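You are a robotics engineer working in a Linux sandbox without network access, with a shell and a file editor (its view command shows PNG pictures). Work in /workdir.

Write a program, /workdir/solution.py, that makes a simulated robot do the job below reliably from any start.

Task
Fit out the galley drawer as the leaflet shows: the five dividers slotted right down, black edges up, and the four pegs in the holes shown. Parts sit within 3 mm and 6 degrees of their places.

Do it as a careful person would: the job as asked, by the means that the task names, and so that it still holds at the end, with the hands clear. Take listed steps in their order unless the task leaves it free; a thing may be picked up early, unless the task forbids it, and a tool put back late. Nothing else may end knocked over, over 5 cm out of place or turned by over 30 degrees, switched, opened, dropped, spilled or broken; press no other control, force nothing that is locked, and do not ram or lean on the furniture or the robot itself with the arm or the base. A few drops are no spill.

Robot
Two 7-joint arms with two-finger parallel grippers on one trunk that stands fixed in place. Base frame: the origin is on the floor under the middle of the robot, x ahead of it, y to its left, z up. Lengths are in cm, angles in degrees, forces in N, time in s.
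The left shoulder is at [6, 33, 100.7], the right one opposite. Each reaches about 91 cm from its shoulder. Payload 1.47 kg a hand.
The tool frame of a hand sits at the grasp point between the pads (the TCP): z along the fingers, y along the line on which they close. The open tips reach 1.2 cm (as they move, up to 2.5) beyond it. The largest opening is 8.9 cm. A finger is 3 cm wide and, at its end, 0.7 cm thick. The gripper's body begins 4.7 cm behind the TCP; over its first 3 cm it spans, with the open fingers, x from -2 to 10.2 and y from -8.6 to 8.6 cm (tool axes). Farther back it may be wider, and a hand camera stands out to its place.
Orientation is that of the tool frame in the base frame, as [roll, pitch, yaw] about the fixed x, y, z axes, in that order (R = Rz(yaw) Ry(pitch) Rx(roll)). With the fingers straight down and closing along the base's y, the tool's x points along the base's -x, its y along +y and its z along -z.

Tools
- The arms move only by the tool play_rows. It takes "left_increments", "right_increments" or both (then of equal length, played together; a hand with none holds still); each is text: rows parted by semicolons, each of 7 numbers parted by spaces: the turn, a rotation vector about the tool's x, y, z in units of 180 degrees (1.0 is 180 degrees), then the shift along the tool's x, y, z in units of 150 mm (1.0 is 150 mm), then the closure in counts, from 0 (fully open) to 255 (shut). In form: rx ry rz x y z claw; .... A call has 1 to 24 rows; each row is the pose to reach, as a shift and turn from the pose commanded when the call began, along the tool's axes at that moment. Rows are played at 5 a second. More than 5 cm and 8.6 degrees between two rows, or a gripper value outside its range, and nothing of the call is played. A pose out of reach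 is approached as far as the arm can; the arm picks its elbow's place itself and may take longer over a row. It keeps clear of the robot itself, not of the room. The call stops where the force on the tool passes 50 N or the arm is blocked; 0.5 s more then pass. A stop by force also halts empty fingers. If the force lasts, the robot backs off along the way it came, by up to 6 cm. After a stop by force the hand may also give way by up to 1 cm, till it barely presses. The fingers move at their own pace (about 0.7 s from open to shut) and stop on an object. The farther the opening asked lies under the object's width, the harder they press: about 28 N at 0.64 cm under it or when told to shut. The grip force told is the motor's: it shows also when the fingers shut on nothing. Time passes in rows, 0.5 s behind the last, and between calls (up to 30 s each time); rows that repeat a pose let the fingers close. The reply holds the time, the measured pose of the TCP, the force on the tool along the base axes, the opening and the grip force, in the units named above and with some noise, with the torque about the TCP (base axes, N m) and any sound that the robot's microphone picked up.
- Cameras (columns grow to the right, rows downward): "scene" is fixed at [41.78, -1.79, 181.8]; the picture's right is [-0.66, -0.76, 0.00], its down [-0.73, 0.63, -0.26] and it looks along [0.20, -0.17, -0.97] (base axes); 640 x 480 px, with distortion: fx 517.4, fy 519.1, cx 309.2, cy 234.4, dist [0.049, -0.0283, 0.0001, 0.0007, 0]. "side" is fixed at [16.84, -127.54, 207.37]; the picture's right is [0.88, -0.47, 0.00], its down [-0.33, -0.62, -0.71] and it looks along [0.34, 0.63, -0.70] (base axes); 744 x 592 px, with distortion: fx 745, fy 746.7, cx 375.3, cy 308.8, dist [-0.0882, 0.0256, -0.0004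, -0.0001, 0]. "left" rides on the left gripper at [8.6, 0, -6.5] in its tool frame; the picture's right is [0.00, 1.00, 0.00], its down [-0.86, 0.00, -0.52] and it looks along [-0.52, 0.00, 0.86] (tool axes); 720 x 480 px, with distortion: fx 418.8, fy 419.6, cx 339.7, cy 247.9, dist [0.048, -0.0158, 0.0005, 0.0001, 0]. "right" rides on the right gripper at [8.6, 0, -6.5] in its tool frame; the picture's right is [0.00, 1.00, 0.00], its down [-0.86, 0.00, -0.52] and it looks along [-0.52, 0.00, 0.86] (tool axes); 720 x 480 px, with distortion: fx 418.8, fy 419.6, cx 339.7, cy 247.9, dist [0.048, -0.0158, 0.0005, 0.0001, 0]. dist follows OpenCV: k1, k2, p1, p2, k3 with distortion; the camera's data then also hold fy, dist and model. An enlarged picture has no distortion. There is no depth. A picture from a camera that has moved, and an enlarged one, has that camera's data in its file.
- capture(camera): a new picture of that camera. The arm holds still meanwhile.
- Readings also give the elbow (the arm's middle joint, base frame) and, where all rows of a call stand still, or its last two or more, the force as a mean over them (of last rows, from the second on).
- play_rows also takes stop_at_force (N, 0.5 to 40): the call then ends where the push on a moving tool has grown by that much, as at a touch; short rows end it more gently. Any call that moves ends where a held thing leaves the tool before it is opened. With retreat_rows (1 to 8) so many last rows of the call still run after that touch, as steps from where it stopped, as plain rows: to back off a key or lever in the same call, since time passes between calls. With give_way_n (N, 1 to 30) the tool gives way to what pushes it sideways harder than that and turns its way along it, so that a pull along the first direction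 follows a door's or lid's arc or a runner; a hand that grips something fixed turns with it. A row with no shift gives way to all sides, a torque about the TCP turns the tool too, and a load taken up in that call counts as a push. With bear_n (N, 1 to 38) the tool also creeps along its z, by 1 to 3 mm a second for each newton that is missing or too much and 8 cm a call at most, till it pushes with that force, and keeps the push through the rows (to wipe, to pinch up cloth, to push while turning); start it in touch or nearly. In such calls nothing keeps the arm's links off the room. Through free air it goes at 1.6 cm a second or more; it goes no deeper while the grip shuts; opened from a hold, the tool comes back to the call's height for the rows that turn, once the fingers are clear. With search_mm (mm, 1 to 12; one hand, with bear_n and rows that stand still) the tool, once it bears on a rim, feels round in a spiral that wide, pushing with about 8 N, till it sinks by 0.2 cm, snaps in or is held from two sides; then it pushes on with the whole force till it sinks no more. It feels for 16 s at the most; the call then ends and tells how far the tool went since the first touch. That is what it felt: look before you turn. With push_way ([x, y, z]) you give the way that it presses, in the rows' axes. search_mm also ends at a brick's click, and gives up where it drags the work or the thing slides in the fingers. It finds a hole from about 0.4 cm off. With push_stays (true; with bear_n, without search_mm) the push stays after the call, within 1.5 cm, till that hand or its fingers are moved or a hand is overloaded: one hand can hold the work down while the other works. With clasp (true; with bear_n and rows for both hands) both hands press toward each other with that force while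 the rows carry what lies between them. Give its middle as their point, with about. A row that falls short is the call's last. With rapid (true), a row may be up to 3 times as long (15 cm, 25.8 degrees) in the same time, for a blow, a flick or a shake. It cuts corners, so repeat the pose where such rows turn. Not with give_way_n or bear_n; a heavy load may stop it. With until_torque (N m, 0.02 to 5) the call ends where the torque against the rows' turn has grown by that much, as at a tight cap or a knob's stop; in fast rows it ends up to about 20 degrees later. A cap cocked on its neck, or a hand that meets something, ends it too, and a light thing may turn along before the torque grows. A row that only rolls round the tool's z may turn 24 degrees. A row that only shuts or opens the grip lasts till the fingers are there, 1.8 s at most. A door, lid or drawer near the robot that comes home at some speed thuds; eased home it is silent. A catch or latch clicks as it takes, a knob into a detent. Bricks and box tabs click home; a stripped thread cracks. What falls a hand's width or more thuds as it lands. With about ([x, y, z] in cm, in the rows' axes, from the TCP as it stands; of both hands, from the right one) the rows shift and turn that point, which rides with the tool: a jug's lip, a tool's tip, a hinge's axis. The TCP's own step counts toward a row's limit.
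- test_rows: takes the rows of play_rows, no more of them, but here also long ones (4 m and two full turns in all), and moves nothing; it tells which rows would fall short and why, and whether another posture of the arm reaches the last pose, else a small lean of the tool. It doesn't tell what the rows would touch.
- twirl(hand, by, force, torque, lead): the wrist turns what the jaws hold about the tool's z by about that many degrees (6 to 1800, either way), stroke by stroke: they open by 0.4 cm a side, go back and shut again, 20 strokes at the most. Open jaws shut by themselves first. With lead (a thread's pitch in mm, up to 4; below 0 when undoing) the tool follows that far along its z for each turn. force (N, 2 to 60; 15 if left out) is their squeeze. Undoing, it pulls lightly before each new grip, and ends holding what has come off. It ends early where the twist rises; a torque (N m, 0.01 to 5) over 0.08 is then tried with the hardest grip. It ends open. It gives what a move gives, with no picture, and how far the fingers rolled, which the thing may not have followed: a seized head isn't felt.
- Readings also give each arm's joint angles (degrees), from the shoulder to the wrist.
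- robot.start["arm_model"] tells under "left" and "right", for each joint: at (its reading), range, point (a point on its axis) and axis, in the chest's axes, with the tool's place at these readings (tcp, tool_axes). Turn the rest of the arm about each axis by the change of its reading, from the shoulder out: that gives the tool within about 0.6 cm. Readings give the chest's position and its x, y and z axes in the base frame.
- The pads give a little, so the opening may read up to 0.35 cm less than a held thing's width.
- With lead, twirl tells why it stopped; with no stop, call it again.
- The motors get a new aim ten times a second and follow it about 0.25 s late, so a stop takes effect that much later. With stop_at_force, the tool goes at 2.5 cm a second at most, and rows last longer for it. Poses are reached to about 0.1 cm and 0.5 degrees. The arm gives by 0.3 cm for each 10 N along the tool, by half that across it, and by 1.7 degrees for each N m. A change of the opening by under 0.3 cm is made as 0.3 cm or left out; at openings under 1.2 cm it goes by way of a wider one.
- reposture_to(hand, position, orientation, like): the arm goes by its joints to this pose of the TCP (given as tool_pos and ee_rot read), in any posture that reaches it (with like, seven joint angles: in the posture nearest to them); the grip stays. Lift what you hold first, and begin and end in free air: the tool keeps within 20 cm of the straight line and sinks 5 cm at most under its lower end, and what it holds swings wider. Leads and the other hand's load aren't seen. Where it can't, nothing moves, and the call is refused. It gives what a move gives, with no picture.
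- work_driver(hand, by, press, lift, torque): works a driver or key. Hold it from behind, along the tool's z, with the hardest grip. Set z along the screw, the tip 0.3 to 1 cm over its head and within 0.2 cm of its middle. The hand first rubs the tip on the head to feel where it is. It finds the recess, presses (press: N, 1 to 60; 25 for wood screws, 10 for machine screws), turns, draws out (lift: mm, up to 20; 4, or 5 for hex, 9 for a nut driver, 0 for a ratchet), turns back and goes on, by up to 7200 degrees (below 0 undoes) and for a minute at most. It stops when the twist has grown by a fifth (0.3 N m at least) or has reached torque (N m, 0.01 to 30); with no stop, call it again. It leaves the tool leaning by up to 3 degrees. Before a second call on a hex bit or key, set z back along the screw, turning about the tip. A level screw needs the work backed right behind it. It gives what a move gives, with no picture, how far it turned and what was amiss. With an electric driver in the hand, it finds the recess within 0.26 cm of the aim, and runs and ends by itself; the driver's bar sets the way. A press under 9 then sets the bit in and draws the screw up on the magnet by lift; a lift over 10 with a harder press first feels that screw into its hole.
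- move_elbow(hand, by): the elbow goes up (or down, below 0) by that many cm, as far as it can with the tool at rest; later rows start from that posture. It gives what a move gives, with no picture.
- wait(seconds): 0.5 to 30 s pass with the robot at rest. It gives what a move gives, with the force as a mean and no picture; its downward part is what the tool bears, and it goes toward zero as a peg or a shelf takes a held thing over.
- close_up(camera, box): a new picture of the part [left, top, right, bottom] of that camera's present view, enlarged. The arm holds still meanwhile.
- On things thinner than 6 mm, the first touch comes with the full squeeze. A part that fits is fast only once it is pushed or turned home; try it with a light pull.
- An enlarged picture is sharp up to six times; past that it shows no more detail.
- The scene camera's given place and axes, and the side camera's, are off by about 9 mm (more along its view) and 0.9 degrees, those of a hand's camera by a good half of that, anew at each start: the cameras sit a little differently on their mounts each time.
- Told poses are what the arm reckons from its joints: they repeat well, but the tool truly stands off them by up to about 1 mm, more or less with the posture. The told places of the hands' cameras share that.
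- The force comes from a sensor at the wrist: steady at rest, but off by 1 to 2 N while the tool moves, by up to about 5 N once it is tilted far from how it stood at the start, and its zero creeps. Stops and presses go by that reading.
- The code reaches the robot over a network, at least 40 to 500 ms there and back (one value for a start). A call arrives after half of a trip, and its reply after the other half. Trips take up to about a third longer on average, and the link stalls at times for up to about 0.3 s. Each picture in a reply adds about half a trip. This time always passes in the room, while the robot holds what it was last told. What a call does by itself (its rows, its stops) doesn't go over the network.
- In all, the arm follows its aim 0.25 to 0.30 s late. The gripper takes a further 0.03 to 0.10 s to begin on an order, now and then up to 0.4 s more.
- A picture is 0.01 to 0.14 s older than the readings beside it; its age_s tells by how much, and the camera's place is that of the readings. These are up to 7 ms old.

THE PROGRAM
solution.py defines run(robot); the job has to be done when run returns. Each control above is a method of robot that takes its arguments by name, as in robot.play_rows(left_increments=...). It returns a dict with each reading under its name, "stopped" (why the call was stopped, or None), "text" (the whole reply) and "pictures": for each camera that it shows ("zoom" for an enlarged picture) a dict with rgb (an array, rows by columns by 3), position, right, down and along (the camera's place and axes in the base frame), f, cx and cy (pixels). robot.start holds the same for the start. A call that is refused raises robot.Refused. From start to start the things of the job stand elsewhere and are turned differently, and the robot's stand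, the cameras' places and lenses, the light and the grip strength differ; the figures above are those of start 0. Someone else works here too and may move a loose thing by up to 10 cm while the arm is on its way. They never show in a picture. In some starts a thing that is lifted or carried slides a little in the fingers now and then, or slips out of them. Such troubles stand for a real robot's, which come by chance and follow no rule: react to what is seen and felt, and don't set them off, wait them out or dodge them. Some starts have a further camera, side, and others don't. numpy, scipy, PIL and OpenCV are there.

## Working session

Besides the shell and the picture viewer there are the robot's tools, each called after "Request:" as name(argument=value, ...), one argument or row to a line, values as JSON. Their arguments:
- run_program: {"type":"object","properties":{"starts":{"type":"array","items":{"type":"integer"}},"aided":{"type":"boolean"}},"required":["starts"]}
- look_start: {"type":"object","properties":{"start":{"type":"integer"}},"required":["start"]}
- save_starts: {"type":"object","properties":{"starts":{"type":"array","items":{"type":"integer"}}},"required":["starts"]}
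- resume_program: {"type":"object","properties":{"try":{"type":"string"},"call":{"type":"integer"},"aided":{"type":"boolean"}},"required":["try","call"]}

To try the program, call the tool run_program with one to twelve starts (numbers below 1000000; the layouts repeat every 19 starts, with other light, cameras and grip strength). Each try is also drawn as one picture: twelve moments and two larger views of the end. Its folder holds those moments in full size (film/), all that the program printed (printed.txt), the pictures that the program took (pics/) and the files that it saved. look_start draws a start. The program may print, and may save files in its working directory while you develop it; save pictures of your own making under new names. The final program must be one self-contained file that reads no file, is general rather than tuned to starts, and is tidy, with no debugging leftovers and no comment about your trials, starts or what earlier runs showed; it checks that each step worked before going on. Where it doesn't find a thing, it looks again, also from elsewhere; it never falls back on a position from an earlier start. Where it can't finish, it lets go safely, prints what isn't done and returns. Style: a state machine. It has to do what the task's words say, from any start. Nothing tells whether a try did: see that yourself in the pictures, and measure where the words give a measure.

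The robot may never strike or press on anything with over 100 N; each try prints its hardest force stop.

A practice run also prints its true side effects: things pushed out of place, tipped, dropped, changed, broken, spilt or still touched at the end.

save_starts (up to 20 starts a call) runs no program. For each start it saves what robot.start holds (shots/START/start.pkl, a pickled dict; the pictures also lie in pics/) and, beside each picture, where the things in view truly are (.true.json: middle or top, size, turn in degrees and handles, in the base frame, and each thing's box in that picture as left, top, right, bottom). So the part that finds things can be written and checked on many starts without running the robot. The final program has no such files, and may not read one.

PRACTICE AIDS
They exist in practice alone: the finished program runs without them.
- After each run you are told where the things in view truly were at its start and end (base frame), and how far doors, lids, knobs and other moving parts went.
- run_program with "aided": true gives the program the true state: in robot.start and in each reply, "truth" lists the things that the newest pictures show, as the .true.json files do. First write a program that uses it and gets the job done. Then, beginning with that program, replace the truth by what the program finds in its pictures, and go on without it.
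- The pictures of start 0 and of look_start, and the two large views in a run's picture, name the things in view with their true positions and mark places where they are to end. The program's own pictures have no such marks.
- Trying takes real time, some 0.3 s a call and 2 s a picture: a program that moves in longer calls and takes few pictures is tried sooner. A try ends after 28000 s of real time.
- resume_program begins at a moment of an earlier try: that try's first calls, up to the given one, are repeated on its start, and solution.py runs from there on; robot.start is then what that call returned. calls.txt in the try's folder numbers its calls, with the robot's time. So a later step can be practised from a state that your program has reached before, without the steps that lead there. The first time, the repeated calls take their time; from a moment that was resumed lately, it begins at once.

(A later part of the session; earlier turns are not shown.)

```bash
cd /workdir && cat mod/30_things.py; cat mod/90_debug.py; cat tmp/k3.py tmp/x.py; cat st lg ed.py
```

```text
# --------------------------------------------------------------------------------------- things

# Edge samples in a thing's frame. `rise` points to the side on which `channel` is higher.
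Edges = namedtuple("Edges", "point along rise channel")
# A way to rest on the table: the pose over a spot of it, the tolerances of that pose, and the
# marks (x, y, z, cue, weight) by which a scan knows it, tried at these turns about the vertical.
Stance = namedtuple("Stance", "rest play marks turns")
FLAT_PLAY = (1.5, 1.5, 0.001, 0.001, 0.001, 5)


def line(a, b, rise, channel, spacing=0.8):
    a, b = np.array(a, float), np.array(b, float)
    count = max(3, round(length(b - a) / spacing))
    return [(a + (b - a) * (k + 0.5) / count, unit(b - a), rise, channel) for k in range(count)]


def ring(count):
    return spin(Z, np.arange(count) * 360 / count) @ X


def outline(span, eye, channel):
    """The silhouette of a box whose surroundings are higher in `channel`."""
    bounds, samples = np.reshape(span, (3, 2)), []
    for (i, j), (m, n) in product(((0, 1), (1, 2), (2, 0)), product((0, 1), repeat=2)):
        normals = np.eye(3)[[i, j]] * [[2 * m - 1], [2 * n - 1]]
        ends = bounds.T.copy()
        ends[:, i], ends[:, j] = bounds[i, m], bounds[j, n]
        middle, reach = ends.mean(0), (ends[1] - ends[0]) / 2
        if np.prod(normals @ (eye - middle)) < 0 and length(reach) > 0.2:
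            reach *= 1 - 0.08 / length(reach)
            samples += line(middle - reach, middle + reach, normals.sum(0), channel)
    return samples


def marks(xs, ys, zs, cue, weight):
    """A grid of marks that share `weight`."""
    grid = list(product(xs, ys, zs))
    return [(*point, cue, weight / len(grid)) for point in grid]


class Thing:
    name = "thing"
    shape = Boxes()
    stances = ()
    alike = pose()[None]
    hides_own_edges = False

    def __init__(self, frame, play=None):
        self.pose, self.play = frame, play or self.stances[0].play
        self.agreement = None

    @property
    def position(self):
        return self.pose[:3, 3]

    def boxes(self):
        return self.shape.at(self.pose)

    def look_alikes(self):
        """Its pose, and those that a scan cannot tell from it."""
        return [self.pose]

    def screens(self, things):
        """The boxes that may hide its edges."""
        return joined({*things, self} - (set() if self.hides_own_edges else {self}))

    def freedom(self, play=None):
        """How it may stand off its supposed pose: a level pivot, and tolerances of a twist there."""
        along = self.pose[:3, 0 if abs(self.pose[2, 0]) < 0.7 else 2]
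        return pose(spin(Z, angle_about(Z, X, along)), self.position), np.array(play or self.play)


def joined(things):
    return sum((thing.boxes() for thing in things), Boxes())


class Drawer(Thing):
    """Origin on the table under the box; x towards the divider end, y towards the back."""

    name = "drawer"
    hides_own_edges = True
    INNER, OUTER, FLOOR, RIM = (16, 10.8), (17.2, 12), 1.6, 6.8
    HOLES = tuple(product((-13.5, -10, -6.5), (-8, -4, 0, 4, 8)))
    CROSS_GROOVES, COMB_GROOVES = (-2, 4, 10), (-3.6, 3.6)
    shape = Boxes.spanning((-17.2, 17.2, -12, 12, 0, FLOOR), (-17.2, 17.2, 10.8, 12, FLOOR, RIM),
                           (-17.2, 17.2, -12, -10.8, FLOOR, RIM), (16, 17.2, -12, 12, FLOOR, RIM),
                           (-17.2, -16, -12, 12, FLOOR, RIM), (-18, 18, -13.5, -12, 0, 7.8),
                           (-2, 2, -14.2, -13.5, 2, 6))
    stances = [Stance(pose(), FLAT_PLAY,
                      marks((-13.5, -10, -6.5), (-8, -4, 0, 4, 8), [FLOOR], "dark", 0.5)
                      + marks(range(-15, 16, 5), [-12.75], [7.8], "dark", 0.2)
                      + marks((-14.8, -4, 5, 14.5), (-9.4, 2, 9.4), [FLOOR], "pale", 0.4)
                      + marks(range(-15, 16, 6), (-11.4, 11.4), [RIM], "pale", -0.3)
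                      + marks((-16.6, 16.6), (-8, 0, 8), [RIM], "pale", -0.2),
                      np.arange(0, 360, 2.5))]

    def edges(self, eye):
        (a, b), (outer_a, outer_b), floor, rim = self.INNER, self.OUTER, self.FLOOR, self.RIM
        samples = [((*hole, floor) + 0.5 * way, np.cross(Z, way), way, "blue")
                   for hole in self.HOLES for way in ring(8)]
        samples += line((1 - a, outer_b, rim), (a - 1, outer_b, rim), -Y, "red", 1.2)
        for s in (-1, 1):
            samples += line((1 - a, s * b, floor), (a - 1, s * b, floor), s * Y + Z, "warm", 1.2)
            samples += line((s * a, 1 - b, floor), (s * a, b - 1, floor), s * X + Z, "warm", 1.2)
            if s * eye[1] < b - 2:
                samples += line((1 - a, s * b, rim), (a - 1, s * b, rim), s * Y, "red", 1.2)
            if s * eye[0] < a - 2:
                samples += line((s * a, 1 - b, rim), (s * a, b - 1, rim), s * X, "red", 1.2)
            samples += line((s * outer_a, -b, rim), (s * outer_a, b, rim), -s * X, "red", 1.2)
        return samples


class Leaflet(Thing):
    """Origin on the table under the middle of its lower edge; x away from the reader."""

    name = "leaflet"
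    HALF_WIDTH, HEIGHT = 21, 29.7
    SHEET = pose(spin(Y, 30))
    shape = (Boxes.spanning((-0.3, 1, -21.3, 21.3, 0, 30)).at(SHEET)
             + Boxes.spanning((0, 16, -21.3, 21.3, 0, 1)))
    stances = [Stance(pose(), FLAT_PLAY, marks([0.3], range(-18, 19, 6), [0.6], "pale", 0.4)
                      + marks([-1.2], range(-18, 19, 6), [0.6], "pale", -0.4)
                      + [mark for up in (3, 8, 13) for y, weight in ((20.3, 0.2), (22.2, -0.2))
                         for mark in marks([up * 0.577], (-y, y), [up], "pale", weight)],
                      range(0, 360, 3))]

    def edges(self, eye):
        foot, head = (apply(self.SHEET, up * Z) for up in (0, self.HEIGHT))
        side = self.HALF_WIDTH * Y
        return (line(foot - side, foot + side, -head, "warm", 1.5)
                + line(foot + side, head + side, Y, "warm", 1.5)
                + line(foot - side, head - side, -Y, "warm", 1.5))


class Board(Thing):
    """The rack in which the dividers of one kind stand, one slot for each."""

    name = "parts board"

    def __init__(self, frame, kind):
        super().__init__(frame, FLAT_PLAY)
        self.kind, half = kind, kind.HALF_LENGTH + 0.2
        self.shape = Boxes.spanning((*kind.BOARD, 0, 1.8), *(
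            (-half, half, y - 0.35, y + 0.35, 0.4, 1.8) for y in self.slots(kind)))

    @staticmethod
    def slots(kind):
        return 5 * (np.arange(kind.COUNT) - (kind.COUNT - 1) / 2)

    def holds(self, divider):
        x, y, _ = apply(inverse(self.pose), divider.position)
        return abs(x) < 1.5 and abs(y - self.slots(self.kind)).min() < 0.7


class Part(Thing):
    """A thing to be fitted; origin in its middle, z up as it sits in the drawer."""

    LOOSE_PLAY = (0.4, 0.4, 0.4, 4, 4, 4)

    def __init__(self, frame, play=None):
        super().__init__(frame, play)
        self.seat = None

    @property
    def upright(self):
        return self.pose[2, 2] > 0.98


def divider_stances(strips, half_length):
    xs = [x for a, b in strips for x in np.linspace(a + 0.4, b - 0.4, round((b - a) / 1.4))]
    gaps = [(b + c) / 2 for (_, b), (c, _) in zip(strips, strips[1:])]
    pattern = (marks(xs, [0], [5.4], "dark", 1)
               + marks((-half_length - 1, half_length + 1), [0], [5.4], "dark", -0.2)
               + marks(xs[::2], (-1.2, 1.2), [5.4], "dark", -0.3))
    if gaps:
        pattern += marks(gaps, [0], [5.4], "dark", -0.15)
    return [Stance(pose(position=2.9 * Z), (1.5, 0.4, 0.05, 0.5, 0.1, 2), pattern, range(0, 180, 2))]


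class Divider(Part):
    """x along its length, z towards the black edge."""

    THICKNESS = 0.6
    ENTRY, HOVER = 5.2, 0.8
    STRIPS = NOTCHES = NOTCH_SPAN = ()
    HALF_LENGTH = 0
    LOOSE_PLAY = (0.5, 0.3, 0.3, 4, 1.5, 1.5)

    def edges(self, eye):
        samples = [sample for a, b in self.STRIPS
                   for sample in outline((a, b, -0.32, 0.32, 2.38, 2.51), eye, "red")]
        if abs(unit(eye)[1]) > 0.25:
            face, end, foot = 0.3 * np.sign(eye[1]), self.HALF_LENGTH, -1 if self.upright else -2.4
            cuts = [(x + side, *self.NOTCH_SPAN) for x in self.NOTCHES for side in (-0.35, 0.35)]
            for x, low, high in cuts + [(-end, foot, 2.2), (end, foot, 2.2)]:
                samples += line((x, face, max(low, foot)), (x, face, high), X, "light", 0.6)
            if not self.upright:
                samples += line((-end, face, -2.5), (end, face, -2.5), Z, "light")
        return samples


class Cross(Divider):
    name = "cross divider"
    COUNT = 3
    HALF_LENGTH = 11.25
    NOTCHES, NOTCH_SPAN = (-3.6, 3.6), (0, 2)
    BOARD = (-12.5, 12.5, -7.5, 7.5)
    STRIPS = ((-11.25, -4.17), (-3.03, 3.03), (4.17, 11.25))
    shape = Boxes.spanning((-11.25, 11.25, -0.3, 0.3, -2.5, 2.5))
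    stances = divider_stances(STRIPS, HALF_LENGTH)
    alike = pose(spin(Z, [0, 180]))


class Comb(Divider):
    """The end at +x goes into the drawer's end wall."""

    name = "comb divider"
    COUNT = 2
    HALF_LENGTH = 10
    STRIPS = ((-10, 10),)
    NOTCHES, NOTCH_SPAN = (-8.38, -2.38, 3.62), (-2, 0)
    BOARD = (-11.5, 11.5, -11, 5)
    shape = Boxes.spanning((-10, 10, -0.3, 0.3, -2.5, 2.5))
    stances = divider_stances(STRIPS, HALF_LENGTH)

    def look_alikes(self):
        return [self.pose, self.pose @ pose(spin(Z, 180))]


def peg_stance(tilt, height, play):
    axis = spin(Y, tilt) @ Z
    pattern = [(along * axis[0], aside, round(height + along * axis[2]), "orange", 0.1)
               for along, aside in product((-2.5, -1.2, 0, 1.2, 2.5), (-0.3, 0.3))]
    return Stance(pose(spin(Y, tilt), height * Z), play, pattern, range(0, 360, 10) if tilt else [0])


class Peg(Part):
    """The pin is at -z."""

    name = "peg"
    COUNT = 4
    ENTRY, HOVER = 1.0, 0.4
    THICKNESS = 2.0
    shape = Boxes.spanning((-1, 1, -1, 1, -2.5, 3.5), (-0.5, 0.5, -0.5, 0.5, -3.5, -2.5))
    alike = pose(spin(Z, np.arange(0, 360, 15)))
    stances = [peg_stance(0, 4.1, (0.8, 0.8, 0.6, 0.5, 0.5, 0.1)),
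               peg_stance(90, 1, (1, 0.6, 0.03, 0.1, 0.3, 10)),
               peg_stance(90, 2.7, (1, 0.6, 0.1, 0.1, 1, 10))]
    tumbles = [peg_stance(tilt, height, (0.7, 0.7, 0.7, 6, 10, 10))
               for tilt, heights in ((0, (7, 11)), (25, (3.5, 5)), (50, (3, 4.5, 6.5)),
                                     (72, (2, 3.5, 5, 7)), (90, (4, 6, 8))) for height in heights]
    # Rims of the turned profile: radius, height, slope of the surface normal above and below.
    RIMS = ((0.73, 3.5, 90, 45), (1, 3.23, 45, 0), (1, -2.5, 0, -90), (0.5, -3.38, 0, -45),
            (0.38, -3.5, -45, -90))

    def edges(self, eye):
        samples, heading, away = [], angle_about(Z, X, eye), max(length(eye[:2]), 1e-6)
        for radius, low, high in ((1, -2.3, 3.1), (0.5, -3.35, -2.55)):
            for s in (-1, 1) if away > 1.5 else ():
                out = spin(Z, heading + s * np.degrees(np.arccos(radius / away))) @ X
                samples += line(radius * out + low * Z, radius * out + high * Z, -out, "rust", 0.3)
        for (radius, z, *slopes), out in product(self.RIMS, ring(24)):
            point = radius * out + z * Z
            normals = [out * np.cos(s) + Z * np.sin(s) for s in np.radians(slopes)]
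            if np.prod(normals @ (eye - point)) < 0:
                samples.append((point, np.cross(Z, out), -np.sum(normals, 0), "rust"))
        return [sample for sample in samples if not self.under_shoulder(sample[0], eye)]

    def look_alikes(self):
        end_for_end = pose(spin(Y, 180), Z)
        return [self.pose] + [self.pose @ end_for_end] * (not self.upright or self.play[4] > 1)

    def stood_like(self, goal):
        """The pose with the pin's tip as at `goal`, turned no more than is needed to stand upright."""
        lean = angle_between(self.pose[:3, 2], goal[:3, 2])
        axes = self.pose[:3, :3] if lean < 1.5 else frame_along(goal[:3, 2], self.pose[:3, 0])
        return pose(axes, apply(goal, -3.5 * Z) + 3.5 * axes[:, 2])

    @staticmethod
    def under_shoulder(point, eye):
        """Whether the body covers a point of the pin, or lies behind it."""
        if point[2] > -2.52:
            return False
        return length((point + (eye - point) * (-2.5 - point[2]) / (eye[2] - point[2]))[:2]) < 1.1


class Seat:
    """A place in the drawer for a kind of part; `frame` is the part's pose in the drawer's."""

    PLAY = (0.15, 0.15, 0.4, 1, 1, 0.4)

    def __init__(self, kind, x, y):
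        self.kind = kind
        self.frame = pose(spin(Z, 90 * (kind is Cross)), (x, y, Drawer.FLOOR + 2.5))

    def holds(self, part, drawer):
        """Whether a part sits here; it can seem lower than the floor allows, but not be so."""
        goal = drawer.pose @ self.frame
        miss = np.maximum(part.position - goal[:3, 3], (-np.inf, -np.inf, 0))
        turned = self.kind is not Peg and abs(dot(part.pose[:3, 0], goal[:3, 1])) > 0.06
        return (type(part) is self.kind and length(miss) < 0.3 and not turned
                and angle_between(part.pose[:3, 2], Z) < 5)

    def __str__(self):
        return "{} at ({:g}, {:g}) in the drawer".format(self.kind.name, *self.frame[:2, 3])


def divider_seats():
    return ([Seat(Cross, x, 0) for x in reversed(Drawer.CROSS_GROOVES)]
            + [Seat(Comb, 6.38, y) for y in reversed(Drawer.COMB_GROOVES)])




# ======== DEV ONLY
import pickle as _pk, time as _tm, traceback as _tb
np.set_printoptions(precision=2, suppress=True, linewidth=200)
_LOG = []; _FITS = []; _J = [None]; _T = [0]; _TRUTH = [None]; _NP = [0]
def _log(*a): _LOG.append('%6.1f ' % _T[0] + ' '.join(str(x) for x in a))
_print = print
def print(*a):
    _log('!!', *a)
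    if not str(a[0]).startswith('Not done'): _print('%.0fs' % _T[0], str(a[0]).replace(' has slipped from the fingers', ' slip').replace(' divider', '').replace(' the ', ' '))
def _wrap(cls, name, after):
    f = getattr(cls, name)
    def g(self, *a, **k):
        r = f(self, *a, **k); after(self, r, *a, **k); return r
    g.__name__ = name; setattr(cls, name, g)
def _cmd(self, r, control, **k):
    _T[0] = r['time_s']
    if r.get('stopped'): _log('   STOP', control, r['stopped'])
    for key in r:
        if 'sound' in key and r[key]: _log('   SOUND', r[key])
_wrap(Rig, 'command', _cmd)
_c0 = Rig.command
def _c1(self, control, **k):
    try: r = _c0(self, control, **k)
    except self.robot.Refused as e:
        _log('   REFUSED', control, e, self.hands[k['hand']].joints.round() if 'hand' in k else '', np.round(k.get('like', 0))); raise
    except Setback:
        _log('   SLIP in', control, *[(h.name, h.tool[:3, 3].round(1), h.tool[:3, 2]) for h in self.hands.values()]); raise
    if 'search_mm' in k: _log('   FEEL', r['text'][:260].replace(chr(10), ' | '), [h.tool[:3, 3] for h in self.hands.values()])
    return r
Rig.command = _c1
_wrap(Rig, 'slide', lambda s, r, h, g, *a, **k: _log('  slide', h.name, r, 'to', g[:3, 3], 'err', h.tool[:3, 3] - g[:3, 3], 'rot %.2f' % length(untwist(inverse(g) @ h.tool)[3:]), 'F', h.force, 'w', h.opening, 'slack %.1f' % h.arm.slack(h.tool)))
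_wrap(Rig, 'grip', lambda s, r, h, o: _log('  grip', h.name, round(o, 1), '->', h.opening, h.force))
_wrap(Rig, 'repose', lambda s, r, h, q: _log('  repose', h.name, r, h.tool[:3, 3].round(), 'dq %.0f' % abs(q - h.joints).max(), 'w', h.opening))
_vi = View.__init__
def _vinit(self, camera, picture, shape):
    _vi(self, camera, picture, shape); self.index = _NP[0]; _NP[0] += 1
    _PICS.append(dict({k: v for k, v in picture.items() if k != 'rgb'}, cam=camera.name, png=cv2.imencode('.jpg', picture['rgb'][..., ::-1], [1, 97, cv2.IMWRITE_JPEG_SAMPLING_FACTOR, cv2.IMWRITE_JPEG_SAMPLING_FACTOR_444])[1], shape=(shape.frames, shape.halves), t=_T[0]))
_PICS = []; View.__init__ = _vinit
_fit = fit; _QUIET = [0]
def fit(views, freedoms, others=(), reach=0.8, calibrate=False):
    before = {t: t.pose for t in freedoms}
    r = _fit(views, freedoms, others, reach, calibrate)
    if not _QUIET[0]:
        _FITS.append(dict(views=[(v.index, v.camera.offset, v.camera.spread, v.slip) for v in views], things=[(type(t).__name__, before[t], t.pose, freedoms[t]) for t in freedoms], others=[(type(t).__name__, t.pose, t.shape.frames, t.shape.halves) for t in others if t not in freedoms], reach=reach))
        _log(' fit#%d' % (len(_FITS) - 1), [v.index for v in views], *['%s %d/%d/%d d=%s' % (t.name[:5], *r[t], np.r_[t.position - before[t][:3, 3], untwist(t.pose @ inverse(before[t]))[3:]]) for t in freedoms])
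    return r
def _quiet(f, show):
    def g(*a, **k):
        _QUIET[0] += 1; t0 = _tm.process_time()
        try: r = f(*a, **k)
        finally: _QUIET[0] -= 1
        show(r, _tm.process_time() - t0, *a); return r
    return g
def _desc(t): return '%s%s t%.0f %d/%d/%d' % (t.name[:3], t.position.round(1), angle_between(t.pose[:3, 2], Z), *t.agreement)
search = _quiet(search, lambda r, t, kind, views, *a: _log(' search', [v.index for v in views], r and _desc(r)))
def _showfm(r, t, views, table, known, hints):
    pk = lambda ts: [(type(t).__name__, t.pose, t.shape.frames, t.shape.halves, t.play) for t in ts]
    _FITS.append(dict(views=[(v.index, v.camera.offset, v.camera.spread, v.slip) for v in views], table=table, known=pk(known), hints=pk(hints), found=pk(r)))
    _log(' missing#%d %.0fs' % (len(_FITS) - 1, t), [v.index for v in views], *map(_desc, r))
find_missing = _quiet(find_missing, _showfm)
def _state(name):
    f = getattr(Job, name)
    def g(self):
        p = self.plan
        _log('STATE', name, *(['%s %s cost %.1f tool' % (p.hand.name, p.seat, p.cost), p.access.grasp.tool[:3, 3], p.access.grasp.tool[:3, 2], 'W%.1f%s' % (p.access.grasp.width, ' GRAZE' * bool(p.access.grasp.graze)), p.part.position.round(1), 't%.0f' % angle_between(p.part.pose[:3, 2], Z)] if name in ('pick', 'move_drawer') else []))
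        if _STOP(self, name): return None
        return f(self)
    g.__name__ = name; setattr(Job, name, g)
def _STOP(job, name): return False
for _n in 'survey calibrate read_leaflet find_parts choose move_drawer pick carry hand_over insert put_drawer_back recover finish inspect press set_down'.split():
    if hasattr(Job, _n): _state(_n)
_wrap(Job, 'calibrate', lambda s, r: _log('CAL', s.world.drawer.position, *['%s %s' % (n, c.offset) for n, c in s.rig.cameras.items()]))
_wrap(Job, 'read_leaflet', lambda s, r: _log('HOLES', [tuple(x.frame[:2, 3].tolist()) for x in s.seats[5:]]))
def run(robot):
    job = Job(robot); t0 = _tm.process_time()
    try: job.run()
    except Exception: _log(_tb.format_exc()); _print(_tb.format_exc()[-600:])
    finally:
        _print('END t=%.0f cpu=%.0f setbacks=%d open=%d' % (_T[0], _tm.process_time() - t0, job.setbacks, len(job.open_seats())))
        open('log.txt', 'w').write('\n'.join(_LOG) + '\n'); _pk.dump((_PICS, _FITS), open('fits.pkl', 'wb'))
# deliberate drops
Job.MOST_SETBACKS=16
_R=[None]; _DONE=set(); _SEED=1; _P={Cross:.45,Comb:.5,Peg:.35}
def _drop(job,hand,phase):
    r=_R[0]; rig=job.rig; part=hand.part; v=np.zeros(3)
    if phase==0:
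        c=pose(position=part.position); ax=part.pose[:3,0]
        rig.slide(hand,shifted(c@pose(spin(ax,r.uniform(-25,25)))@inverse(c)@hand.tool,np.r_[r.normal(size=2)*.8,-r.uniform(0,1.5)]),0.5)
    else:
        ways=job.planner.seatings(hand,part,job.plan.seat,[job.present_grasp()],0.1)
        if ways:
            job.park(job.planner.other(hand))
            T=shifted(ways[0].frame@ways[0].grasp.tool,LIFT*Z); q=job.planner.posture(hand,T,job.world.obstacles(part),ways[0].joints)
            route=job.planner.route(hand,q); v=unit((T-hand.tool)[:3,3]*(1,1,0))*r.uniform(0,2)
            pts=[hand.joints]+route; f=r.uniform(0,1)*len(route); k=int(f)
            rig.repose_by(hand,*route[:k],pts[k]+(pts[k+1]-pts[k])*(f-k))
    w=hand.opening; hand.claw=int(255*(1-(w+0.5)/FULL_OPENING)); _log('DROP',part.name,phase,part.position)
    rig.play(hand,[np.r_[hand.tool[:3,:3].T@v*k,0,0,0] for k in (1,2,3)]); rig.settle(); rig.grip(hand,0); rig.grip(hand,0)
    hand.part=None; raise Slip(part,part.position)
_carry=Job.carry
def _c(self):
    if _R[0] is None: _R[0]=np.random.default_rng(int(abs(self.world.leaflet.position[1])*1e4)+_SEED)
    hand=self.holder; r=_R[0]; n=len(self.open_seats())
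    if n not in _DONE:
        _DONE.add(n)
        if r.random()<_P[type(hand.part)] and not self.world.astray(hand.part)*0: _drop(self,hand,int(r.random()<.65))
    return _carry(self)
_c.__name__='carry'; Job.carry=_c
_choose=Job.choose; _NO=[0]
def _ch(self):
    try: r=_choose(self); _NO[0]=0; return r
    except Setback:
        _NO[0]+=1
        if _NO[0]>=2: _print('GIVE UP',[(p.name[:3],p.position.round(1).tolist(),round(angle_between(p.pose[:3,2],Z))) for p in self.loose(self.open_seats()[0].kind)]); return None
        raise
_ch.__name__='choose'; Job.choose=_ch
Job.MOST_SETBACKS=4
#!/bin/bash
# st run start from to  : state-level log
awk -v a=${3:-0} -v b=${4:-99999} '$1>=a && $1<=b' /workdir/runs/$(printf %03d $1)_start$2/log.txt | grep -E "${G:-STATE (pick|hand_over|set_down|move|insert)|missing|!!|DROP}" | sed 's/  */ /g; s/\[ /[/g; s/ \]/]/g; s/ divider//; s/ in the drawer//; s/\(missing#[0-9]* [0-9]*s\) \[\([0-9]*\)[0-9, ]*, \([0-9]*\)\]/\1 v\2-\3/; s/peg\[[^]]*\] t[01] [0-9/]*//g; s/  */ /g' | cut -c1-${W:-230}
#!/bin/bash
# lg run start pattern before after [max]
grep -m${6:-1} -B${4:-6} -A${5:-0} -E "$3" /workdir/runs/$(printf %03d $1)_start$2/log.txt | sed 's/  */ /g; s/\[ /[/g; s/ \]/]/g' | cut -c1-${W:-210}
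def sub(p,*pairs):
    p='/workdir/mod/'+[f for f in __import__('os').listdir('/workdir/mod') if f.startswith(p)][0]
    s=open(p).read()
    for a,b in pairs:
        if isinstance(a,tuple):
            i=s.index(a[0]); j=s.index(a[1],i) if a[1] else len(s); s=s[:i]+b+s[j:]
        else:
            assert s.count(a)==1,(a,s.count(a)); s=s.replace(a,b)
    open(p,'w').write(s)
```

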